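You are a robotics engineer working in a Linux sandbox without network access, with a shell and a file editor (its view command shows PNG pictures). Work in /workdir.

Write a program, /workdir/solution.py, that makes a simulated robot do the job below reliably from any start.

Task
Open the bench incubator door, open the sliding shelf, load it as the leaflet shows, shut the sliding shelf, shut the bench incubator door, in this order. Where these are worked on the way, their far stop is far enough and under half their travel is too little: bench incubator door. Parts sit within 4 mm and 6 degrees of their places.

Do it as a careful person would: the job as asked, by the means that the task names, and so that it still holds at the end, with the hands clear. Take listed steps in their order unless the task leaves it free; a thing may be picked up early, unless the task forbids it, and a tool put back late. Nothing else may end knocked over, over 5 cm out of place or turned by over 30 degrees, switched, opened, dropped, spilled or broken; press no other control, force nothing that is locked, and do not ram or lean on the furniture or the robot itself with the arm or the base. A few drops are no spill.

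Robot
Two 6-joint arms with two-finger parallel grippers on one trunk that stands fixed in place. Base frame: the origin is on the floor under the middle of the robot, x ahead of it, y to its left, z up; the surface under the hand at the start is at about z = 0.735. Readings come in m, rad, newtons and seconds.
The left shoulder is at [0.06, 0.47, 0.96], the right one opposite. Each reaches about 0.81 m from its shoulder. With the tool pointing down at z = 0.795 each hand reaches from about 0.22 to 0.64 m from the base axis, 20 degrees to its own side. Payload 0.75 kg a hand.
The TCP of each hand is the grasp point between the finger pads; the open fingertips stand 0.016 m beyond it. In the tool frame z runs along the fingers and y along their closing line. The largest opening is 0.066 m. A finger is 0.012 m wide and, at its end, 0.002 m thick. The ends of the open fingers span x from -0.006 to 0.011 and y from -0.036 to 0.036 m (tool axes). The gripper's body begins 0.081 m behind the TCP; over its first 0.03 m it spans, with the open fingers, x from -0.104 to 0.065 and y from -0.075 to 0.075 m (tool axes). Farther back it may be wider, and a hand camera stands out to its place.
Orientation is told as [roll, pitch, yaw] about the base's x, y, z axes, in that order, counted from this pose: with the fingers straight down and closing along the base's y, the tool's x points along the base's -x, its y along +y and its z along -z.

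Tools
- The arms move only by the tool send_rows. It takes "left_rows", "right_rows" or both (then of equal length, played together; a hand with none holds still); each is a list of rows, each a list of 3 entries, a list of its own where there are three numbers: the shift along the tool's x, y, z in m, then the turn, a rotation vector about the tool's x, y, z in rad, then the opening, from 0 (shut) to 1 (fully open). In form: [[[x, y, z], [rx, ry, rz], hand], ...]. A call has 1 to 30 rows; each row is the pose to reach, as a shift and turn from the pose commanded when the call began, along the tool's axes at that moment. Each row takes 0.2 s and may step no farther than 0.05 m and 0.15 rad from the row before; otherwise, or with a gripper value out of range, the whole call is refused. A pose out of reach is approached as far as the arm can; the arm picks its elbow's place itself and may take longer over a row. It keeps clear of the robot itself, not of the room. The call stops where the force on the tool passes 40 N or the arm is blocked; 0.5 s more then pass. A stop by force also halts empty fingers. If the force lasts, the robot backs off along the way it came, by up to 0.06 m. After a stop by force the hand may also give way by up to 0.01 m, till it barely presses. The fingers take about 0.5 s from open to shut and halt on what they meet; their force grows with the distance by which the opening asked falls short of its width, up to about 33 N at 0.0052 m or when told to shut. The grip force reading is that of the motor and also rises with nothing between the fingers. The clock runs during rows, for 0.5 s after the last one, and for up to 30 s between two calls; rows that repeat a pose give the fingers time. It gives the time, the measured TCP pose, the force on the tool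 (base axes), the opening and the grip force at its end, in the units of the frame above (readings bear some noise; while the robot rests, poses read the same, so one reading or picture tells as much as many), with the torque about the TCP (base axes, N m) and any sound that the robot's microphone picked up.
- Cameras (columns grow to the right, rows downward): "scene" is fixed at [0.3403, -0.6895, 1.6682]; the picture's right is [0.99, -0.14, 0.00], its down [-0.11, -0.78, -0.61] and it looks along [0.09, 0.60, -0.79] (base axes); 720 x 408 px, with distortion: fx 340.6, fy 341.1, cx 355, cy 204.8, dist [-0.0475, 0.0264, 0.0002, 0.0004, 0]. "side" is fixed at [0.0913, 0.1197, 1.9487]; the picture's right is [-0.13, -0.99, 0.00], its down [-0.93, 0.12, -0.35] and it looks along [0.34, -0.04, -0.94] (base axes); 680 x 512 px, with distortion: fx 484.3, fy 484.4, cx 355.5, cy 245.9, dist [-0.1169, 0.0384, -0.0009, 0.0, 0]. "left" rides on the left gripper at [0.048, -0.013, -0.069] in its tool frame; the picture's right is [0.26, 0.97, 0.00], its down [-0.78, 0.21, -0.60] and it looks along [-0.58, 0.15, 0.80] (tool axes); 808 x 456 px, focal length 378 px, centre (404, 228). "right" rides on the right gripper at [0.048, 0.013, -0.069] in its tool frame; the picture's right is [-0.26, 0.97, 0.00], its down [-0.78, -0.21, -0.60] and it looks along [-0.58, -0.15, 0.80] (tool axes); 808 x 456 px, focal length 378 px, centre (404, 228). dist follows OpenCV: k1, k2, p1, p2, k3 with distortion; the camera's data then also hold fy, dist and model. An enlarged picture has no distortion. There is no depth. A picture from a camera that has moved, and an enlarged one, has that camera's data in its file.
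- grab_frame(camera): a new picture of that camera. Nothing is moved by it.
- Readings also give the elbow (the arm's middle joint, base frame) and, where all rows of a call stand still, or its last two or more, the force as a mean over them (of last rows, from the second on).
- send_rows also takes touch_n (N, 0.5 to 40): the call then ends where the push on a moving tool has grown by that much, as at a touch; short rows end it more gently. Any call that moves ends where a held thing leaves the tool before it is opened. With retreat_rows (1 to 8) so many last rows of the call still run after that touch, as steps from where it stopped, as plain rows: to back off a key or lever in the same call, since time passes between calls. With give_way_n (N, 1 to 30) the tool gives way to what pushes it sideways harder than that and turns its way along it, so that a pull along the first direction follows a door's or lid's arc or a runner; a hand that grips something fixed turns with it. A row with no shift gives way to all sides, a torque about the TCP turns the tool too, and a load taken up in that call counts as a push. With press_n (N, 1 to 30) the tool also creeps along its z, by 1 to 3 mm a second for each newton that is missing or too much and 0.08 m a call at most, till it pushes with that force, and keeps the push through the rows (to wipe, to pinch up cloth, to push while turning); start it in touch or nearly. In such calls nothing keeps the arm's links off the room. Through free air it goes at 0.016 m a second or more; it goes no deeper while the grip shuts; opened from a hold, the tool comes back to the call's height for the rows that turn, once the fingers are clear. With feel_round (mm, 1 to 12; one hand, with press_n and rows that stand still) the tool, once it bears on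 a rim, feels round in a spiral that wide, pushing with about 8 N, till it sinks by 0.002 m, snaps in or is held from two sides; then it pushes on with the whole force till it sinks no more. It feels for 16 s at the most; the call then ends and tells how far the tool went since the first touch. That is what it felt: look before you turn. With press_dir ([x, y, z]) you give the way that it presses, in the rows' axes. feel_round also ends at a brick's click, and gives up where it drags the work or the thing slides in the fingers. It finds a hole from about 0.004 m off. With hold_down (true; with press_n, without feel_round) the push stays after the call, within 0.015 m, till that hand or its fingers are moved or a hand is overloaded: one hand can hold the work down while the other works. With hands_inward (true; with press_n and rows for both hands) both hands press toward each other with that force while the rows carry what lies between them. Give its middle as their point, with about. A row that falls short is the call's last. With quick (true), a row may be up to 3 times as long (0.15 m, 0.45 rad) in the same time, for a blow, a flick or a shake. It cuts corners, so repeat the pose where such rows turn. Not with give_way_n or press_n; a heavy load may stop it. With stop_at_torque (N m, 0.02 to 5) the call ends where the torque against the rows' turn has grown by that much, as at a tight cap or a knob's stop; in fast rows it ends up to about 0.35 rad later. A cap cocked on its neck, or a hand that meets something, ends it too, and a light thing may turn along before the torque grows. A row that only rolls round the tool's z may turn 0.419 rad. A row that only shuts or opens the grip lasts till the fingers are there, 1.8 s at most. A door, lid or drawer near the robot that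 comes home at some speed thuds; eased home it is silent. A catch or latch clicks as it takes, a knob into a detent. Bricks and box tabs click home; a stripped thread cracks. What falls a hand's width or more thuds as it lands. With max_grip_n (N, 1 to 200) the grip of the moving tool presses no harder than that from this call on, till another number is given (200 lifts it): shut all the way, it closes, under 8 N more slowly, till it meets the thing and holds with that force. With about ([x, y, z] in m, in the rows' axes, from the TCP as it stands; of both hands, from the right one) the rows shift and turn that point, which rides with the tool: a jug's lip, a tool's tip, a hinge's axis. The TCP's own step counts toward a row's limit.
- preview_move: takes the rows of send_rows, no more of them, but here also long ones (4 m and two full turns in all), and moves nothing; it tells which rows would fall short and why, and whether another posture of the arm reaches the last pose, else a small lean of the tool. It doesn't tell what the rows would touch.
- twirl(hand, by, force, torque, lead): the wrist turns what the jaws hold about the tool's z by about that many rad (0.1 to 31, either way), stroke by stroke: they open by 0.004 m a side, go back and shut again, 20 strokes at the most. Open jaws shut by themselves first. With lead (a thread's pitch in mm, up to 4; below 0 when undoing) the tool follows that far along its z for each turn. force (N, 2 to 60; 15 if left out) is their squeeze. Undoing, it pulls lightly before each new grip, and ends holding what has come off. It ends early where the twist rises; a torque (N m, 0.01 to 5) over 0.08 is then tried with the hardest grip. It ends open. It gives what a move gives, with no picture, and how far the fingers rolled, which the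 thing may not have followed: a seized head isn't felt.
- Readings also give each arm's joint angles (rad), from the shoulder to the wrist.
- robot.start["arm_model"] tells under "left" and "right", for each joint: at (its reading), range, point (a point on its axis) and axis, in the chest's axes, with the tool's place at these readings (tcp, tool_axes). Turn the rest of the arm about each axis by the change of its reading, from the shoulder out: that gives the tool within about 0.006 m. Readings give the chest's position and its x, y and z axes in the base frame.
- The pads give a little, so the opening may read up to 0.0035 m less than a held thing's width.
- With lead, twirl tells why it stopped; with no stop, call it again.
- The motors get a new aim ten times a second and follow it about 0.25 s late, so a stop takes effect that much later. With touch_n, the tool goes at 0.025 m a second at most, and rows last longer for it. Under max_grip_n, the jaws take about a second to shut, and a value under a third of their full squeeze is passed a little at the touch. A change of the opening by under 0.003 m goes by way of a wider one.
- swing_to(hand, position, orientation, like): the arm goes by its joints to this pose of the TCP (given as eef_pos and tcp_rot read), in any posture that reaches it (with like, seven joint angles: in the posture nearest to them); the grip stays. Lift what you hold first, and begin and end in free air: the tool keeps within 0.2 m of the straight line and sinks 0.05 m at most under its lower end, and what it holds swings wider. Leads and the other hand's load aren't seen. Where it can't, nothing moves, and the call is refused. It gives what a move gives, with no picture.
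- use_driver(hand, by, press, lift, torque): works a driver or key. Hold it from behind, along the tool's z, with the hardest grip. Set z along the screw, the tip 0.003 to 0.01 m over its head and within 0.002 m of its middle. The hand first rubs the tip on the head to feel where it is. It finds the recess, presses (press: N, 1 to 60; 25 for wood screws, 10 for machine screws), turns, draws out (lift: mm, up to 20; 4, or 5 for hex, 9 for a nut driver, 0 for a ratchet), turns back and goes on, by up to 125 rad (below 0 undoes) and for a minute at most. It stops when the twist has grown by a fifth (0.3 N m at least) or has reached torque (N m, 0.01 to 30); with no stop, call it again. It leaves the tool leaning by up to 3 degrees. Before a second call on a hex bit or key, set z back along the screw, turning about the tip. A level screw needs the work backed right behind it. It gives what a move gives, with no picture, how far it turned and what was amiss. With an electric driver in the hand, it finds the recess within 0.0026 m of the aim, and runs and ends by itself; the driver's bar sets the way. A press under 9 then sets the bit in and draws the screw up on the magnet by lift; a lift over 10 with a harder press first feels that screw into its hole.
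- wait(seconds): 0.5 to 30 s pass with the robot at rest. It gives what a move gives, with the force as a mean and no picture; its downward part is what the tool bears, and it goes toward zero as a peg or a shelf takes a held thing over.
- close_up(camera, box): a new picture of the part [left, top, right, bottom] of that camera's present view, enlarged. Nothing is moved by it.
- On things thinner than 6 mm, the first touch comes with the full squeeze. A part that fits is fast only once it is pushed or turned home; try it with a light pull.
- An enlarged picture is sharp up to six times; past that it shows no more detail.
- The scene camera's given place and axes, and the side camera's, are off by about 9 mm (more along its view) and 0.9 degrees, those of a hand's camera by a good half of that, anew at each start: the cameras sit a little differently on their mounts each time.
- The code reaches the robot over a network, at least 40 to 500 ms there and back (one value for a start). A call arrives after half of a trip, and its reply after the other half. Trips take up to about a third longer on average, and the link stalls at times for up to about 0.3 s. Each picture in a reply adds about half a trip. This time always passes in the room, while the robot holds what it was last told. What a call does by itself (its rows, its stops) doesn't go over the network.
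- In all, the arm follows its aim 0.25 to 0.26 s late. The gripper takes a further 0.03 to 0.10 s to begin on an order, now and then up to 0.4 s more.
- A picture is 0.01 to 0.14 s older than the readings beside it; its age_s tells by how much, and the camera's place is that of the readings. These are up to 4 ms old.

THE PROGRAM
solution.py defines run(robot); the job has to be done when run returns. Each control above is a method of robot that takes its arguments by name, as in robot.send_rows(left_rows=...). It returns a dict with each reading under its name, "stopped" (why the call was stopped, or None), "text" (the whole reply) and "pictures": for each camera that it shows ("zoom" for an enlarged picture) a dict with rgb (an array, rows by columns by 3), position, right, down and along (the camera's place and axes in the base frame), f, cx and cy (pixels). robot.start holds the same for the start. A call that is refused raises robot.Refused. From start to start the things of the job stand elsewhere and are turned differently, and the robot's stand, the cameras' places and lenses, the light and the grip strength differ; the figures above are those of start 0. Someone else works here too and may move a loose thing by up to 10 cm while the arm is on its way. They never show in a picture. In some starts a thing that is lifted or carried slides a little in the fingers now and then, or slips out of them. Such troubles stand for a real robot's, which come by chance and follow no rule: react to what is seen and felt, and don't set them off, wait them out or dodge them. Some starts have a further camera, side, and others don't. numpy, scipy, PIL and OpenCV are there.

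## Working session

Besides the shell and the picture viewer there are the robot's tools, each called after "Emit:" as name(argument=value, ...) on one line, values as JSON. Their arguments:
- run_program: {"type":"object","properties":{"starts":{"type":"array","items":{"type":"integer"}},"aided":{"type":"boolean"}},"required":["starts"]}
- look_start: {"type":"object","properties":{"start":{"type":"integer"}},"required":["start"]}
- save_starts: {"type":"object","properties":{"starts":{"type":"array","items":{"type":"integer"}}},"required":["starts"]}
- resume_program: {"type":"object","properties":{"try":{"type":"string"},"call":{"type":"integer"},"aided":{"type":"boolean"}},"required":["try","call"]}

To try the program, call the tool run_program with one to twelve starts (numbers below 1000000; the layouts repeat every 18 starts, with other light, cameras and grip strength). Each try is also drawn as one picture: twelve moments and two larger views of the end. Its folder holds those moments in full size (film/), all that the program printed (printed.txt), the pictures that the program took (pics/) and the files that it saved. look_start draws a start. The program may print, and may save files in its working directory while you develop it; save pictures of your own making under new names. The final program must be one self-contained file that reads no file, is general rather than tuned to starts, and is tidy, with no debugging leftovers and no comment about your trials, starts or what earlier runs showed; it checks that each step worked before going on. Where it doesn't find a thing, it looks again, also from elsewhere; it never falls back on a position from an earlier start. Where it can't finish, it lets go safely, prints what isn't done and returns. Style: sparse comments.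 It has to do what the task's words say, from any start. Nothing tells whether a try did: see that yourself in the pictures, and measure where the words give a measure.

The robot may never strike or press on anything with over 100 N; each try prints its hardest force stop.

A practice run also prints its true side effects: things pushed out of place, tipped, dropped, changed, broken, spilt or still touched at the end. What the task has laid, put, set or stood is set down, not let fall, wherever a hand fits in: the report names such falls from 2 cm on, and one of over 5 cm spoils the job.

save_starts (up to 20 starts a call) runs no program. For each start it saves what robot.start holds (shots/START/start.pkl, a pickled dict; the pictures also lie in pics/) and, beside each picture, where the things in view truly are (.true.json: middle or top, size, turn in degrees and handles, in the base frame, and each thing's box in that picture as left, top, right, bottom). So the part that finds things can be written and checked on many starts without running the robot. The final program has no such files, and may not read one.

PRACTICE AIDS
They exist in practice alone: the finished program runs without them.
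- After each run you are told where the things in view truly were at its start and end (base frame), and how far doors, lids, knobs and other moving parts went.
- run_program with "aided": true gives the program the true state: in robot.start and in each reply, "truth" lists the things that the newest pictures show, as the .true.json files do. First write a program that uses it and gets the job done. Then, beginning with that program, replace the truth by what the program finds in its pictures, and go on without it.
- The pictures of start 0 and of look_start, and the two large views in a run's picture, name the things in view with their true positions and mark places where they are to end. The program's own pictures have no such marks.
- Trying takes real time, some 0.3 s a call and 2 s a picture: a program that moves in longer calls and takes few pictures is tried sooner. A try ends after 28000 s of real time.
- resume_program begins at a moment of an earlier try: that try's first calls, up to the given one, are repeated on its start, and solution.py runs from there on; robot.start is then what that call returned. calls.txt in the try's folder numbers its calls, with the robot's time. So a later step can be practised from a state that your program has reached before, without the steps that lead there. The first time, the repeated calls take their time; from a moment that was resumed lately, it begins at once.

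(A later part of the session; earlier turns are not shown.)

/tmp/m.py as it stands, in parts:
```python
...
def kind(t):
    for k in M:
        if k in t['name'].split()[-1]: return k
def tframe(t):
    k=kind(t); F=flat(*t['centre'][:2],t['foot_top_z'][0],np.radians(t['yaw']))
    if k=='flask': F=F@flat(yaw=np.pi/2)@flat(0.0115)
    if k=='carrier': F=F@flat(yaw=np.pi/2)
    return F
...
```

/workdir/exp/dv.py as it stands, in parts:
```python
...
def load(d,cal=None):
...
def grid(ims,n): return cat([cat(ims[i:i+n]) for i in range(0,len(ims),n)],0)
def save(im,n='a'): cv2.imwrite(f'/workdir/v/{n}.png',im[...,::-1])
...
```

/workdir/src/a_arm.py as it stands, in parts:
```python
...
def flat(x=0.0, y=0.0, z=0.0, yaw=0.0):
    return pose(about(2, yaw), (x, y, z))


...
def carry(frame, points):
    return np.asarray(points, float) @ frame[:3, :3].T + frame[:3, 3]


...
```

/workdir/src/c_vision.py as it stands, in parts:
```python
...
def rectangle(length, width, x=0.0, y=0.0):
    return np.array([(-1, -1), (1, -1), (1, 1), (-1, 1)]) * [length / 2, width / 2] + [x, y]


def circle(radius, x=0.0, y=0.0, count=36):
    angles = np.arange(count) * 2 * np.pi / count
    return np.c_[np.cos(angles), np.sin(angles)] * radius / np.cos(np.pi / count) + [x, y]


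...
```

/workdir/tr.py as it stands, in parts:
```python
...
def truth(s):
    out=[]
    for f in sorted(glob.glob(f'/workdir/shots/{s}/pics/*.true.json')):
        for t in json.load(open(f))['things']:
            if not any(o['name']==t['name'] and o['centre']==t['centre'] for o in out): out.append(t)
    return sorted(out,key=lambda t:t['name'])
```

```bash
cd /workdir && cat src/d_calib.py exp/e8.py exp/h2.py exp/dv.py exp/m.py exp/gs.py
```

```text
# ---------------------------------------------------------------- calibration

FINGER_EDGES = (((0, 0, 15.55), (7, 0.1, 15.8)), ((-2.3, 0.17, 13), (-15.7, 3.8, -25)),
                ((9.02, 2.6, 13), (14.01, 13.63, -12)))
FAULTS = [0.02, 0.015, 0.015, 0.05, 0.05, 0.05, 0.008, 0.008, 0.008, 0.012, 0.012, 0.012]


def features(shot):
    grey = cv2.cvtColor(shot.rgb, cv2.COLOR_RGB2GRAY)
    dark = cv2.morphologyEx((grey < 60).astype(np.uint8), cv2.MORPH_OPEN, np.ones((15, 15)))
    sift = cv2.SIFT_create(700, contrastThreshold=0.02, enable_precise_upscale=True)
    keys, codes = sift.detectAndCompute(grey, 1 - cv2.dilate(dark, np.ones((19, 19))))
    small = [i for i, key in enumerate(keys) if key.size < 14]
    if len(small) < 2:
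        return np.zeros((2, 3)), np.zeros((2, 128))
    return shot.rays(np.array([keys[i].pt for i in small])), unit(np.sqrt(codes[small]))


def matches(shots):
    """Pairs of rays that look at the same spot: both pictures' numbers, then both rays."""
    found, rows = [features(shot) for shot in shots], []
    for i, j in itertools.combinations(range(len(shots)), 2):
        likeness = found[i][1] @ found[j][1].T
        a, b = np.arange(len(likeness)), likeness.argmax(1)
        top, mutual = likeness[a, b], likeness.argmax(0)[b] == a
        likeness[a, b] = 0
        sure = mutual & (1 - top < 0.6 * (1 - likeness.max(1)))
        rows.append(np.c_[np.tile([i, j], (sure.sum(), 1)), found[i][0][sure], found[j][0][b[sure]]])
    rows = np.concatenate(rows)
    return rows[:, 0].astype(int), rows[:, 1].astype(int), rows[:, 2:5], rows[:, 5:]


def finger_fit(arm, shots):
    """How the fingers, the only sharp thing in the mean of an arm's pictures, lie before its camera."""
    mean = copy.copy(shots[0])
    mean.rgb = (sum(shot.rgb.astype(np.float32) for shot in shots) / len(shots)).astype(np.uint8)
    half = 500 * np.mean([shot.gap for shot in shots])
    mean.free = np.pad(np.ones_like(mean.free)[8:-8, 8:-8], 8)
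    edges = np.concatenate([edge(*((np.array(line) + [0, half, 0]) * [1, side, 1]), (0, 0, -1), (0, 0, -1), False, 0, 1)
                            for line in FINGER_EDGES for side in (1, -1)])
    return Fit(edges, mean.tool, [mean], [0.003, 0.003, 0.005, 0.003, 0.003, 0.01], basis=mean.camera)


class Calibration:
    """Finds joint offsets and camera mounts that make matched rays meet."""

    def __init__(self, arms, shots):
        self.arms, self.shots = arms, shots
        self.pairs = matches(shots)
        self.values = np.zeros(24 + 6 * len(shots))
        self.firmness = np.diag(np.r_[FAULTS * 2, np.tile([1.5e-4] * 3 + [5e-4] * 3, len(shots))] ** -2.0)
        self.pull = np.zeros(len(self.values))
        for arm in arms:
            mounts = np.mean([shot.given_mount for shot in self.of(arm)], 0)
            arm.given_mount = pose(Rotation.from_matrix(mounts[:3, :3]).as_matrix(), mounts[:3, 3])
        self.apply()
        self.solve((30, 20, 20, 12, 8, 5, 3, 2, 2, 1.5, 1, 1))
        for number, arm in enumerate(arms):
            fit, part = finger_fit(arm, self.of(arm)), slice(12 * number + 6, 12 * number + 12)
            dbg('fingers', arm.name, round(fit.support, 2), fit.change * 1e3)  # DEV
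            if fit.support > 0.6:
                soften = np.linalg.inv(np.eye(6) + fit.firmness @ np.diag([1.5e-4] * 3 + [1e-3] * 3) ** 2)
                self.firmness[part, part] += soften @ fit.firmness
                self.pull[part] = soften @ (fit.firmness @ (self.values[part] - fit.change) - fit.pull)
        self.solve((1.5, 1, 0.7, 0.7, 0.5, 0.5))

    def of(self, arm):
        return [shot for shot in self.shots if shot.arm is arm]

    def apply(self):
        for arm, faults in zip(self.arms, self.values[:24].reshape(2, 12)):
            arm.offsets, arm.mount = faults[:6].copy(), arm.given_mount @ twist(faults[6:])
        for shot in self.shots:
            shot.locate()

    def cameras(self, loose):
        """Each picture's camera pose, and how these follow from the unknowns."""
        count = len(self.shots)
        cameras, effect = np.zeros((count, 4, 4)), np.c_[np.zeros((6 * count, 24)), np.eye(6 * count) * loose]
        for k, (shot, own) in enumerate(zip(self.shots, self.values[24:].reshape(-1, 6))):
            _, points, axes = shot.arm.frames(shot.read + shot.arm.offsets)
            first = 12 * self.arms.index(shot.arm)
            effect[6 * k:6 * k + 6, first:first + 12] = np.c_[np.c_[np.cross(axes, shot.eye - points), axes].T,
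                                                              np.kron(np.eye(2), shot.camera[:3, :3])]
            cameras[k] = pose(turn(own[3:]) @ shot.camera[:3, :3], shot.eye + own[:3])
        return cameras, effect

    def solve(self, widths):
        i, j, first, second = self.pairs
        count, six = len(self.shots), np.arange(6)
        for width in widths:
            cameras, effect = self.cameras(width < 1.9)
            a = np.einsum("nij,nj->ni", cameras[i, :3, :3], first)
            b = np.einsum("nij,nj->ni", cameras[j, :3, :3], second)
            base, plane = cameras[j, :3, 3] - cameras[i, :3, 3], np.cross(a, b)
            turn_a, turn_b = np.cross(a, np.cross(b, base)), np.cross(b, np.cross(base, a))
            pixel = np.hypot(norm(turn_a), norm(turn_b)) / self.shots[0].focal + 1e-9
            misses = (plane * base).sum(1) / pixel
            ahead = (np.cross(base, b) * plane).sum(1) > 0.12 * norm(plane) ** 2
            weights = ahead / (1 + (misses / width) ** 2) ** 2
            weights /= (1 + np.bincount(i * count + j, weights)[i * count + j] / 30) * max(width, 0.6) ** 2
            slopes = sparse.csr_matrix(((np.c_[-plane, turn_a, plane, turn_b] / pixel[:, None]).ravel(),
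                                        np.c_[6 * i[:, None] + six, 6 * j[:, None] + six].ravel(),
                                        12 * np.arange(len(i) + 1)), (len(i), 6 * count))
            firmness = effect.T @ (slopes.T @ slopes.multiply(weights[:, None])).toarray() @ effect + self.firmness
            self.values += np.linalg.solve(firmness, self.pull - self.firmness @ self.values
                                           - effect.T @ (slopes.T @ (weights * misses)))
            self.apply()
        self.doubt = np.sqrt(np.diag(np.linalg.inv(firmness))[:24])
        self.agreement = np.mean(np.abs(misses) < 1)


SURVEY = ((0.33, 0.99, 1.2, 0.15), (0.29, 1.04, 0.1, -0.4), (0.26, 0.95, -0.4, 0.0), (0.37, 1.04, -1.4, -0.15), (0.42, 1.05, -2.7, 0.15))
def survey_poses(arm):
    for row, y in enumerate((0.01, 0.15, 0.29, 0.43)):
        for x, z, yaw, pitch in SURVEY[::(-1) ** (row + 1)]:
            T = flat(x, arm.side * y, z, arm.side * (yaw + 0.2 * row - 0.3)) @ pose(about(1, pitch) @ DOWN)
            if arm.allows(arm.angles(T)): yield T
def run(robot):
    link = Link(robot); arms = [Arm(link, 'left'), Arm(link, 'right')]; shots = []
    def park(a): a.follow(a.angles(flat(0.27, a.side * 0.45, 1.05) @ pose(DOWN)), 0.045)
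    park(arms[1])
    for a in arms:
        for T in survey_poses(a):
            a.follow(a.angles(T), 0.045); shots.append(a.look())
        park(a)
    t = time.process_time(); c = Calibration(arms, shots)
    dbg(len(shots), time.process_time() - t, c.agreement, c.values[:24] * 1e3, c.doubt * 1e3, c.values[24:].reshape(-1, 6).std(0) * 1e3)
    pickle.dump({a.name: (a.offsets, a.mount, a.given_mount) for a in arms}, open('cal.pkl', 'wb'))


def setup(robot, d):
    import pickle
    st = pickle.load(open(f'/workdir/runs/{d}/log.pkl', 'rb'))[0]
    now = robot.start; robot.start = st
    link = Link(robot); arms = [Arm(link, 'left'), Arm(link, 'right')]
    link.call('wait', seconds=0.5)
    c = pickle.load(open(f'/workdir/runs/{d}/cal.pkl', 'rb'))
    for a in arms:
        a.offsets, a.mount, a.given_mount = c[a.name]; a.aimed = a.q
    pickle.dump(c, open('cal.pkl', 'wb'))
    return link, arms
import sys,glob,pickle,os,time,json
sys.path.insert(0,'/workdir/exp')
from base import loadrun
for f in sorted(glob.glob('/workdir/src/[a-y]_*.py')): exec(compile(open(f).read(),f,'exec'))
np.set_printoptions(precision=2,suppress=True,linewidth=190)
def dbg(*a): print(*a)
class FR:
    def __init__(s,st): s.start=st
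def mkarms(st):
    link=Link(FR(st)); return link,[Arm(link,h) for h in ('left','right')]
def start(s=4): return pickle.load(open(f'/workdir/shots/{s}/start.pkl','rb'))
def load(d,cal=None):
    d=glob.glob(f'/workdir/runs/{d}')[0]; st,L=loadrun(d)
    if 'arm_model' not in st or 'left' not in st['pictures'] or 'right' not in st['pictures']: st=start(4)
    link,A=mkarms(st); f=cal or d+'/cal.pkl'
    if os.path.exists(f):
        c=pickle.load(open(f,'rb'))
        for a in A: a.offsets,a.mount,a.given_mount=c[a.name]
    S=[]
    for n,e in enumerate(L):
        for c,p in e['reply']['pictures'].items():
            if e['args']['camera'] not in ('left','right'): continue
            link.readings=e['read']; s=Shot(A[e['args']['camera']=='right'],p); s.truth=e['reply'].get('truth'); s.call=n+1; s.file=p['file']; S.append(s)
    return A,S
def cat(ims,ax=1):
    m=max(i.shape[1-ax] for i in ims)
    return np.concatenate([np.pad(i,((0,(m-i.shape[0])*ax),(0,(m-i.shape[1])*(1-ax)),(0,0))) for i in ims],ax)
def grid(ims,n): return cat([cat(ims[i:i+n]) for i in range(0,len(ims),n)],0)
def save(im,n='a'): cv2.imwrite(f'/workdir/v/{n}.png',im[...,::-1])
def ortho(p,F,ax,val,a,b,res,g=0.01,gam=1):
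    o=[[1,2],[0,2],[1,0]][ax]
    A=np.arange(a[0],a[1],res*np.sign(a[1]-a[0])); B=np.arange(b[0],b[1],res*np.sign(b[1]-b[0]))
    X=np.zeros((len(B),len(A),3)); X[...,ax]=val; X[...,o[0]]=A[None]; X[...,o[1]]=B[:,None]
    u=p.project(carry(F,X)).astype(np.float32); im=cv2.remap((255*(p.rgb/255.)**gam).astype(np.uint8),u[...,0],u[...,1],cv2.INTER_CUBIC); G=im.copy()
    for V,k in ((A,0),(B,1)):
        for t in np.arange(np.ceil(V.min()/g),V.max()/g)*g:
            i=int(np.abs(V-t).argmin())
            if k: G[i]=(0,255,0); cv2.putText(im,f'{t*1e3:.0f}',(0,i-1),0,.35,(0,255,255))
            else: G[:,i]=(0,255,0); cv2.putText(im,f'{t*1e3:.0f}',(i+1,9),0,.35,(0,255,255))
    return cv2.addWeighted(im,.8,G,.2,0)
def visible(shot,edges,blockers=join()):
    facing = (edges[:, 2:4] * (shot.eye - edges[:, :1])).sum(2) > 0
    seen = edges[np.where(edges[:, 4, 0] > 0, facing[:, 0] != facing[:, 1], facing.any(1))]
    seen = seen[shot.shows(seen[:, 0], blockers)]
    ac=unit(np.cross(seen[:,1],unit(seen[:,0]-shot.eye))); ac*=np.where((ac*(seen[:,2]+seen[:,3])).sum(1,keepdims=True)<0,-1,1)
    return shot.project(seen[:,0]+ac*seen[:,4,1:2])
def overlay(shot,edges,size=400,blockers=join(),full=False,gam=.8):
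    u=visible(shot,edges,blockers); al=shot.project(edges[:,0])
    if full or not len(u): c=np.array([404,228.]); k=size/808; W,H=size,size*456//808
    else:
        al=np.clip(al,0,[808,456]); c=(al.min(0)+al.max(0))/2; k=size/(np.ptp(al,axis=0).max()*1.25+10); W=H=size
    M=np.array([[k,0,W/2-k*c[0]],[0,k,H/2-k*c[1]]]); im=cv2.warpAffine((255*(shot.rgb/255.)**gam).astype(np.uint8),M,(W,H),flags=cv2.INTER_CUBIC)
    for p in u*k+M[:,2]: cv2.circle(im,tuple((p*16).astype(int)),12,(0,255,0),-1,cv2.LINE_AA,4)
    return im
exec(open('/workdir/exp/dv.py').read())
LYING = pose(about(1, -np.pi / 2), (0, 0, 0.015))
RINGS = [(x, y) for x in (42.3, -42.3) for y in (-22, 22)]
M=dict(
flask=np.concatenate([prism(rectangle(72,50),0,26), outline(rectangle(26,40,15.5),26.2,2), moved(LYING,prism(circle(10.7),43,59,lid=True,step=2))]),
pan=np.concatenate([prism(rectangle(130,50),0,24,lid=True), outline(rectangle(120,40),21)]),
logger=prism(rectangle(50,30),0,20,2,step=2),
carrier=np.concatenate([prism(rectangle(128,86),0,4),prism(rectangle(6,38),4,34,lid=True)]),
dish=np.concatenate([prism(circle(19.5),0,12,lid=True), outline(circle(16.5),4)]))
def kind(t):
    for k in M:
        if k in t['name'].split()[-1]: return k
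def tframe(t):
    k=kind(t); F=flat(*t['centre'][:2],t['foot_top_z'][0],np.radians(t['yaw']))
    if k=='flask': F=F@flat(yaw=np.pi/2)@flat(0.0115)
    if k=='carrier': F=F@flat(yaw=np.pi/2)
    return F
def truths(S):
    T={}
    for s in S:
        for t in s.truth or []:
            if kind(t): T[(t['name'],tuple(t['centre']))]=t
    return sorted(T.values(),key=kind)
exec(open('/workdir/exp/dv.py').read())
link,A=mkarms(start(4))
def grasp(x,y,z,yaw,pitch,flip,roll=0):
    return flat(x/1e3,y/1e3,z/1e3,yaw)@pose(about(0,roll)@about(1,pitch)@about(2,flip*np.pi)@DOWN)@flat(-PAD,0,0.005-TIP)
FL=join(block((-36,36),(-25,25),(0,26)),block((-59,-36),(-10.5,10.5),(4,25.5)))
def world(out,have,y0=.05,ang=80):
    Cb=flat(.51,y0,.735); D=Cb@flat(.1187-out,0,.088); Dr=Cb@flat(-.0038,-.17,0,np.radians(ang))
    B=[carry(Cb,CABINET),carry(Dr,join(DOOR,DOOR_HANDLE)),carry(D,join(SHELF,SHELF_HANDLE)),block((-200,180),(-900,900),(0,838)),block((260,520),(y0*1e3+200,y0*1e3+445),(0,785)),block((585,900),(y0*1e3+195,900),(0,1020))]
    for h in have:
        if h=='pan': B.append(block((-25,25),(-65,65),(0,24),D@NESTS[h].frame))
        elif h=='logger': B.append(block((-15,15),(-25,25),(0,20),D@NESTS[h].frame))
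        elif h=='carrier': B+=[block((-64,64),(-43,43),(0,4),D@NESTS[h].frame),block((-3,3),(-19,19),(0,34),D@NESTS[h].frame)]
        elif h[0]=='d':
            for yy in (0,.785): B+=[block((-19.5,19.5),(-8,8),(4,16),D@NESTS['carrier'].frame@flat(*np.array(WELLS[int(h[1])])/1e3,0,yy+k)) for k in (0,1.571)]
        else: B+=[carry(D@NESTS[h[:-1]].frame@flat(z=.026*k),FL) for k in range(int(h[-1]))]
    return D,join(*B)
def clear(a,Ts,gap,B):
    Ts=np.array(Ts); q=a.angles(Ts); ok=a.allows(q)&(q[:,4]>.45); c=np.full(len(Ts),-.05)
    if ok.any(): c[ok]=clearance(arm_solids(a,q[ok],gap),B,.012)
    return c,q
def show(P,c,q,n=6):
    for i in np.argsort(-c,kind='stable')[:n]: print('   ',np.array(P[i]),round(c[i]*1e3,1),q[i])
NAMES='f+ fb+ f- fb- rail motor d405 cam brk wmot fore fore2'.split()
def why(a,T,gap,B,D):
    So=arm_solids(a,a.angles(T)[None],gap)[0]; out=[]
    for n,s in zip(NAMES,So):
        c=[clearance(s[None,None],b[None])[0] for b in B]; i=np.argmin(c)
        if c[i]<.004: out.append(f'{n}:{c[i]*1e3:.1f}@{(carry(inverse(D),B[i].mean(0))*1e3).round().astype(int).tolist()}')
    return ' '.join(out)
def cem(f,lo,hi,n=500,it=7):
    rg=np.random.default_rng(0); lo,hi=np.array(lo,float),np.array(hi,float); X=rg.uniform(lo,hi,(n*2,len(lo)))
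    for i in range(it):
        c=f(X); o=np.argsort(-c)[:20]; E=X[o]; best=(c[o[0]],E[0])
        X=np.r_[E,np.clip(E[rg.integers(0,20,n)]+rg.multivariate_normal(0*lo,np.cov(E.T)*.6+1e-12*np.eye(len(lo)),n),lo,hi)]
    return best
```

```bash
cd /workdir && cat exp/e3.py exp/e5.py exp/opt.py mont.py; ls runs; python3 -c "
import json
t=json.load(open('shots/4/pics/000_scene.true.json')) if False else None
import glob
print(glob.glob('shots/4/*/*'))
"
```

```text
class Shot:
    def __init__(s, a, p): pass
def aim(arm, target, dist, yaw, tilt):
    R = about(2, yaw) @ about(1, tilt) @ DOWN
    C = pose(R) @ arm.mount
    return pose(R, np.array(target) - carry(C, unit(np.array([0, -0.35, 1.])) * dist))
def run(robot):
    link = Link(robot); cal = pickle.load(open('/workdir/exp/off4.pkl', 'rb'))
    L, R = Arm(link, 'left'), Arm(link, 'right')
    for a in (L, R): a.offsets, a.mount = cal[a.name]
    def go(a, T, line=False, st=True):
        if not a.allows(a.angles(T)): dbg('not allowed', T[:3, 3], a.angles(T)); return
        a.line(T) if line else a.follow(a.angles(T))
        e = (a.tool - T)[:3, 3] * 1e3; eq = (a.angles(T) - a.q) * 1e3; h = a.heading.copy(); n = len(_DBG)
        if st: dbg('err', e, eq, h, round(a.settle(T) * 1e3, 2), len(_DBG) - n)
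    go(L, flat(0.3, 0.3, 1.05) @ pose(DOWN)); go(R, flat(0.3, -0.3, 1.05) @ pose(DOWN))
    for a, t, d, views in ((L, (.383, .086, .755), .2, ((-.5, .2), (-1.5, 0), (1, .2))), (L, (.324, .285, .78), .15, ((0, .2), (1.5, -.2), (-1.5, .3))),
                    (R, (.329, -.396, .75), .13, ((0, .2), (1.5, -.2))), (R, (.411, -.348, .74), .13, ((0, .2), (1, -.3))), (R, (.505, -.228, .74), .2, ((0, .2), (.3, -.3), (2.7, 0)))):
        for yaw, tilt in views:
            go(a, aim(a, t, d, yaw, tilt)); a.look()
    go(R, flat(0.3, -0.45, 1.05) @ pose(DOWN)); go(L, flat(0.35, 0.25, 1.02) @ pose(DOWN))
    def hold(ang, up=0): return flat(0.506, -0.12, 0, np.radians(ang)) @ flat(-0.043, 0.31, 0.915 + up) @ pose(DOWN)
    L.opening = 0.03
    go(L, hold(0, 0.06)); L.look(); go(L, hold(0), True); L.look(); L.grip(0); dbg(L.gap)
    def arc(a, f, t):
        a.follow(a.angles([hold(x) for x in np.linspace(f, t, 10)]), 0.012)
        dbg('door', t, (inverse(hold(t)) @ a.tool)[:3, 3] * 1e3, link.readings[a.name + '_wrist_force'], a.gap)
        r = link.call('grab_frame', camera='scene'); dbg([x['now'] for x in r['truth'] if 'now' in x])
    for f, t in ((0, 3), (3, 10), (10, 55)): arc(L, f, t)
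    L.grip(0.03); go(L, hold(55, 0.08), True); go(L, flat(0.3, 0.4, 1.05) @ pose(DOWN))
    R.opening = 0.04
    go(R, hold(55, 0.08)); R.look(); go(R, hold(55), True); R.grip(0); dbg(R.gap)
    for f, t in ((55, 70), (70, 76), (76, 80), (80, 85), (85, 105)): arc(R, f, t)
    R.grip(0.03); go(R, hold(105, 0.08), True); go(R, flat(0.35, -0.4, 1.05) @ pose(DOWN))
    L.opening = SPAN
    for yaw, tilt, d in ((0, -.5, .25), (-.7, -.5, .2), (.4, -.6, .2)):
        go(L, aim(L, (.524, .081, .841), d, yaw, tilt)); L.look()
    def fin(out, back=0): return flat(0.524 - out, 0.081, 0.848) @ pose(about(1, -0.9) @ DOWN) @ flat(-PAD, 0, -0.008 - back)
    L.opening = 0.03
    go(L, fin(0, 0.05)); go(L, fin(0, 0.05), True, True); L.look(); go(L, fin(0), True); L.look(); L.grip(0); dbg(L.gap)
    for out in (0.02, 0.17, 0.19, 0.2, 0.207, 0.214):
        go(L, fin(out), True)
        dbg('shelf', out, (L.tool - fin(out))[:3, 3] * 1e3, link.readings['left_wrist_force'], L.gap)
        r = link.call('grab_frame', camera='scene'); now = [x['now'] for x in r['truth'] if 'now' in x]; dbg(now)
        if (L.tool - fin(out))[0, 3] > 0.009: break
    L.grip(0.03); go(L, flat(z=0.08) @ fin(out), True); L.opening = SPAN
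    for X, yaw, tilt, d in (((.42, .1, .823), -.6, .1, .3), ((.42, .05, .823), -1.5, 0, .33), ((.45, .12, .823), -1.0, -.2, .25), ((.40, .12, .823), 0, .2, .25), ((.40, .12, .823), -2.4, -.1, .25), ((.42, .02, .85), -1.57, -.5, .25)):
        go(L, aim(L, X, d, yaw, tilt)); L.look()
    go(L, flat(0.3, 0.4, 1.05) @ pose(DOWN))
    for X, yaw, tilt, d in (((.42, -.04, .823), .7, -.15, .25), ((.42, -.04, .823), 1.5, -.15, .25), ((.42, -.07, .823), 0, -.1, .25), ((.36, -.07, .823), 0, .15, .25)):
        go(R, aim(R, X, d, yaw, tilt)); R.look()
    go(R, flat(0.3, -0.4, 1.05) @ pose(DOWN))
def refit(edges,F,shots,free,blockers=join(),width=1.0):
    profiles,effects=trace(moved(F,edges),shots,F,5,blockers); step=np.zeros(6); prior=np.diag(9/(np.array(free)+1e-7)**2)
    for w in (2,1.5,width,width):
        pl,we=nearest_peaks(profiles,effects@step,w); step=np.linalg.solve(effects.T*we@effects+prior,effects.T*we@pl)
    return F@twist(step),nearest_peaks(profiles,effects@step,width)[1].mean()
def optimise(model,P,inst,free,steps=(1,.5,.25,.12)):
    def score(P,keep=False):
        E=model(**P); tot=0
        for it in inst:
            F,s=refit(E,it[0],it[1],free,*it[2:]); tot+=s
            if keep: it[0]=F
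        return tot/len(inst)
    for st in steps:
        score(P,True); best=score(P,True)
        for k in P:
            for sg in (1,-1):
                ok=False
                while True:
                    Q={**P,k:round(P[k]+sg*st,2)}; s=score(Q)
                    if s>best+1e-4: best,P,ok=s,Q,True
                    else: break
                if ok: break
        print(round(best,3),P,flush=True)
    return P
import sys, cv2, numpy as np, os
# usage: mont.py out cols scale files...
out, cols, sc = sys.argv[1], int(sys.argv[2]), float(sys.argv[3])
fs = sys.argv[4:]
ims=[cv2.imread(f) for f in fs]
ims=[cv2.resize(i,None,fx=sc,fy=sc,interpolation=cv2.INTER_AREA if sc<1 else cv2.INTER_CUBIC) for i in ims]
h=max(i.shape[0] for i in ims); w=max(i.shape[1] for i in ims)
rows=(len(ims)+cols-1)//cols
M=np.zeros((rows*h,cols*w,3),np.uint8)
for k,(i,f) in enumerate(zip(ims,fs)):
    cv2.putText(i,os.path.basename(f)[:-4],(4,14),0,0.45,(0,255,0),1)
    M[k//cols*h:k//cols*h+i.shape[0],k%cols*w:k%cols*w+i.shape[1]]=i
cv2.imwrite(out,M)
004_start0
004_start10
004_start6
005_start13
005_start2
005_start4
006_start4
007_start4
008_start4
009_start4
010_start4
011_start4
012_start4
013_start4
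014_start4
015_start13
015_start2
015_start4
015_start7
016_start4
['shots/4/pics/000_scene.png', 'shots/4/pics/000_left.json', 'shots/4/pics/000_left.png', 'shots/4/pics/000_side.true.json', 'shots/4/pics/000_scene.json', 'shots/4/pics/000_scene.true.json', 'shots/4/pics/000_right.true.json', 'shots/4/pics/000_right.png', 'shots/4/pics/000_left.true.json', 'shots/4/pics/000_side.json', 'shots/4/pics/000_right.json', 'shots/4/pics/000_side.png']
```

View /workdir/start0/pics/000_scene.png

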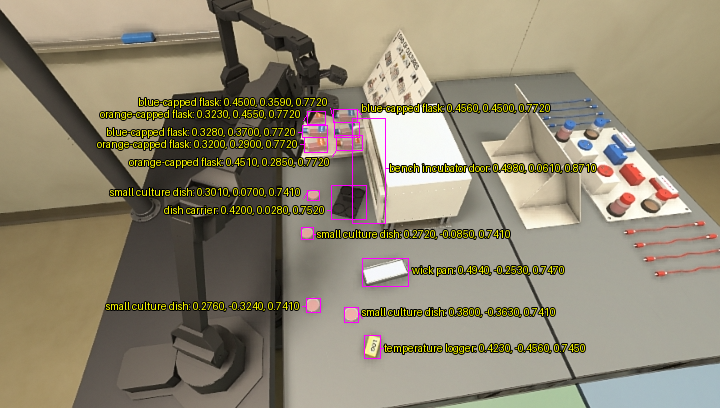

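```bash
cd /workdir && cat tr.py; python3 -c "
import json
t=json.load(open('shots/4/pics/000_scene.true.json'))
print(type(t))
for x in (t if isinstance(t,list) else t.get('things',t)): print(json.dumps(x)[:420])
"
```

```text
import json,glob
def truth(s):
    out=[]
    for f in sorted(glob.glob(f'/workdir/shots/{s}/pics/*.true.json')):
        for t in json.load(open(f))['things']:
            if not any(o['name']==t['name'] and o['centre']==t['centre'] for o in out): out.append(t)
    return sorted(out,key=lambda t:t['name'])
<class 'dict'>
{"name": "bench incubator door", "centre": [0.498, 0.061, 0.871], "handles": [[0.458, 0.19, 0.88]], "moves": "turns", "axis": [0.0, 0.0, 1.0], "pivot": [0.506, -0.12, 0.735], "now": 0.0, "shut_open": [0.0, 150.0], "box": [287, 114, 424, 165]}
{"name": "sliding shelf", "centre": [0.628, 0.047, 0.824], "handles": [[0.524, 0.081, 0.841]], "moves": "slides", "axis": [-1.0, 0.0, 0.0], "now": 0.0, "shut_open": [0.0, 0.235], "box": [308, 125, 405, 150]}
{"name": "orange-capped flask", "centre": [0.328, 0.451, 0.772], "size": [0.05, 0.095, 0.026], "yaw": -90.0, "tilt": 0, "foot_top_z": [0.759, 0.785], "box": [179, 190, 209, 225]}
{"name": "blue-capped flask", "centre": [0.324, 0.371, 0.772], "size": [0.05, 0.095, 0.026], "yaw": -94.0, "tilt": 0, "foot_top_z": [0.759, 0.785], "box": [209, 192, 239, 228]}
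{"name": "orange-capped flask", "centre": [0.324, 0.285, 0.772], "size": [0.05, 0.095, 0.026], "yaw": -88.0, "tilt": 0, "foot_top_z": [0.759, 0.785], "box": [243, 195, 269, 231]}
{"name": "blue-capped flask", "centre": [0.452, 0.455, 0.772], "size": [0.05, 0.095, 0.026], "yaw": -92.0, "tilt": 0, "foot_top_z": [0.759, 0.785], "box": [194, 155, 222, 186]}
{"name": "blue-capped flask", "centre": [0.45, 0.372, 0.772], "size": [0.05, 0.095, 0.026], "yaw": 99.0, "tilt": 0, "foot_top_z": [0.759, 0.785], "box": [223, 157, 247, 189]}
{"name": "orange-capped flask", "centre": [0.449, 0.295, 0.772], "size": [0.05, 0.095, 0.026], "yaw": -93.0, "tilt": 0, "foot_top_z": [0.759, 0.785], "box": [251, 159, 277, 191]}
{"name": "dish carrier", "centre": [0.505, -0.228, 0.752], "size": [0.086, 0.128, 0.034], "yaw": 42.0, "tilt": 0, "foot_top_z": [0.735, 0.769], "box": [424, 160, 477, 199]}
{"name": "small culture dish", "centre": [0.352, -0.025, 0.741], "size": [0.039, 0.039, 0.012], "yaw": -68.0, "tilt": 0, "foot_top_z": [0.735, 0.747], "box": [370, 211, 385, 225]}
{"name": "small culture dish", "centre": [0.411, -0.348, 0.741], "size": [0.039, 0.039, 0.012], "yaw": -27.0, "tilt": 0, "foot_top_z": [0.735, 0.747], "box": [491, 201, 507, 214]}
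{"name": "small culture dish", "centre": [0.288, -0.282, 0.741], "size": [0.039, 0.039, 0.012], "yaw": -40.0, "tilt": 0, "foot_top_z": [0.735, 0.747], "box": [472, 238, 489, 254]}
{"name": "small culture dish", "centre": [0.486, -0.395, 0.741], "size": [0.039, 0.039, 0.012], "yaw": 15.0, "tilt": 0, "foot_top_z": [0.735, 0.747], "box": [504, 180, 519, 193]}
{"name": "wick pan", "centre": [0.383, 0.086, 0.747], "size": [0.13, 0.05, 0.024], "yaw": -58.0, "tilt": 0, "foot_top_z": [0.735, 0.759], "box": [311, 186, 362, 222]}
{"name": "temperature logger", "centre": [0.329, -0.396, 0.745], "size": [0.05, 0.03, 0.02], "yaw": -68.0, "tilt": 0, "foot_top_z": [0.735, 0.755], "box": [511, 226, 536, 243]}
```

```bash
cd /workdir && ls runs/009_start4/pics runs/015_start4 | head -60; cat exp/base.py | sed -n '/def loadrun/,$p'
```

```text
runs/009_start4/pics:
191_left.json
191_left.png
201_left.json
201_left.png
203_left.json
203_left.png
206_scene.json
206_scene.png
208_scene.json
208_scene.png
210_scene.json
210_scene.png
212_scene.json
212_scene.png
214_scene.json
214_scene.png
216_scene.json
216_scene.png
220_left.json
220_left.png
222_left.json
222_left.png
225_left.json
225_left.png
227_left.json
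227_left.png
229_left.json
229_left.png
231_left.json
231_left.png
236_right.json
236_right.png
238_right.json
238_right.png
240_right.json
240_right.png
242_right.json
242_right.png

runs/015_start4:
cal.pkl
calls.txt
dbg.txt
film
film.png
log.pkl
pics
printed.txt
solution.py
def loadrun(d):
    import glob
    st, L = pickle.load(open(d + '/log.pkl', 'rb'))
    fs = sorted((f for f in glob.glob(d + '/pics/*.png') if '/000_' not in f), key=lambda f: int(os.path.basename(f).split('_')[0]))
    ps = [(c, p) for e in L for c, p in e['reply']['pictures'].items()]
    for (c, p), f in zip(ps, fs[len(fs) - len(ps):]):
        assert c in f
        p['rgb'] = cv2.imread(f)[:, :, ::-1].copy(); p['file'] = f
    return st, L
class Bot:
    def __init__(s, robot):
        s.robot = robot; s.log = []; s.r = robot.start
        s.cmd = {h: read_pose(s.r, h) for h in ('left', 'right')}
        s.grip = {'left': 1.0, 'right': 1.0}
        s.kin = {h: Kin(robot.start, h) for h in ('left', 'right')} if 'arm_model' in robot.start else None
    def call(s, name, **k):
        r = getattr(s.robot, name)(**k)
        if 'time_s' in r: s.r = r
        s.log.append(dict(name=name, args=k, reply=strip(r), read=strip(s.r), cmd=dict(s.cmd)))
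        if r.get('stopped'): print('STOP', len(s.log), r['stopped'])
        return r
    def q(s, h): return np.array(s.r[h + '_joint angles'])[J6]
    def swing(s, h, T):
        s.cmd[h] = T
        return s.call('swing_to', hand=h, position=T[:3, 3].tolist(), orientation=to_rpy(T[:3, :3]).tolist())
    def rows(s, h, Ts, grip=None, **k):
        if grip is not None: s.grip[h] = grip
        for i in range(0, len(Ts), 30):
            C = inv(s.cmd[h]); part = Ts[i:i + 30]
            rows = [[(C @ T)[:3, 3].tolist(), logr((C @ T)[:3, :3]).tolist(), s.grip[h]] for T in part]
            s.cmd[h] = part[-1]
            r = s.call('send_rows', **{h + '_rows': rows}, **k)
            if r['stopped']: break
        return r
    def move(s, h, T, grip=None, step=0.03, hold=0, **k):
        C = s.cmd[h]; w = logr(T[:3, :3] @ C[:3, :3].T); d = T[:3, 3] - C[:3, 3]
        n = int(max(np.linalg.norm(d) / step, np.linalg.norm(w) / 0.12)) + 1
        return s.rows(h, [pose(rv(w * t) @ C[:3, :3], C[:3, 3] + d * t) for t in np.arange(1, n + 1) / n] + [T] * hold, grip, **k)
    def pic(s, h): return s.call('grab_frame', camera=h)['pictures'][h]
    def zoom(s, h, box): return s.call('close_up', camera=h, box=box)['pictures']['zoom']
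    def save(s): pickle.dump((s.robot.start, s.log), open('log.pkl', 'wb'))
```

```bash
cd /workdir && cat > /tmp/lay.py <<'E'
exec(open('/workdir/exp/m.py').read())
sys.path.insert(0,'/workdir'); import tr
ims=[]
for s in range(18):
    im=np.full((260,560,3),255,np.uint8)
    def px(p): return np.c_[(0.62-p[:,1])*440,(0.75-p[:,0])*440].astype(np.int32)
    T=tr.truth(s)
    y0=[t for t in T if 'door' in t['name']][0]['pivot'][1]+.17
    def R(x0,x1,a,b,c): cv2.polylines(im,[px(np.array([(x0,a),(x1,a),(x1,b),(x0,b)]))],True,c,1)
    R(.51,.75,y0-.165,y0+.165,(0,0,0)); R(.339,.51,y0-.138,y0+.138,(0,160,0)); R(.26,.52,y0+.2,y0+.445,(120,120,120)); R(.2,.85,y0-.65,y0+.65,(120,120,120))
    Dr=flat(.506,y0-.17,0,np.radians(80)); cv2.polylines(im,[px(carry(Dr,[(0,0,0),(0,.335,0),(0,.31,0),(-.046,.31,0)]))],False,(0,160,0),2)
    n=0
    for t in T:
        k=kind(t)
        if not k: continue
        n+=1
        F=flat(*t['centre'][:2],0,np.radians(t['yaw'])); c={'dish':(255,100,150),'pan':(100,100,100),'logger':(200,180,0),'carrier':(0,0,0)}.get(k,(255,120,0) if 'orange' in t['name'] else (0,80,255))
        P=np.c_[rectangle(*t['size'][:2]) if k!='dish' else circle(.0195),np.zeros(4 if k!='dish' else 36)]
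        cv2.fillPoly(im,[px(carry(F,P))],c)
        if k=='flask': cv2.circle(im,tuple(px(carry(tframe(t),[(-.05,0,0)]))[0]),4,(0,0,0),-1)
        if t['tilt']: print(s,t)
    cv2.putText(im,f'{s} n={n}',(4,14),0,.5,(0,0,0)); ims.append(im)
save(grid(ims,3))
E
python3 /tmp/lay.py; python3 mont.py v/b.png 2 1 runs/009_start4/pics/22{0,2,7}_left.png runs/009_start4/pics/240_right.png
```

```text
Traceback (most recent call last):
  File "/tmp/lay.py", line 7, in <module>
    T=tr.truth(s)
  File "/workdir/tr.py", line 6, in truth
    if not any(o['name']==t['name'] and o['centre']==t['centre'] for o in out): out.append(t)
           ~~~^^^^^^^^^^^^^^^^^^^^^^^^^^^^^^^^^^^^^^^^^^^^^^^^^^^^^^^^^^^^^^^^
  File "/workdir/tr.py", line 6, in <genexpr>
    if not any(o['name']==t['name'] and o['centre']==t['centre'] for o in out): out.append(t)
                                        ~^^^^^^^^^^
KeyError: 'centre'
```

```bash
cd /workdir && sed -i "s/if not any(o/if 'centre' in t and not any(o/" tr.py && python3 /tmp/lay.py; grep -h -o '"name": "[^"]*"' shots/*/pics/*.true.json | sort | uniq -c
```

```text
     72 "name": "bench incubator door"
    216 "name": "blue-capped flask"
      4 "name": "deck of the sliding shelf"
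     72 "name": "dish carrier"
      8 "name": "leaflet"
    216 "name": "orange-capped flask"
     72 "name": "sliding shelf"
    288 "name": "small culture dish"
     72 "name": "temperature logger"
     72 "name": "wick pan"
```

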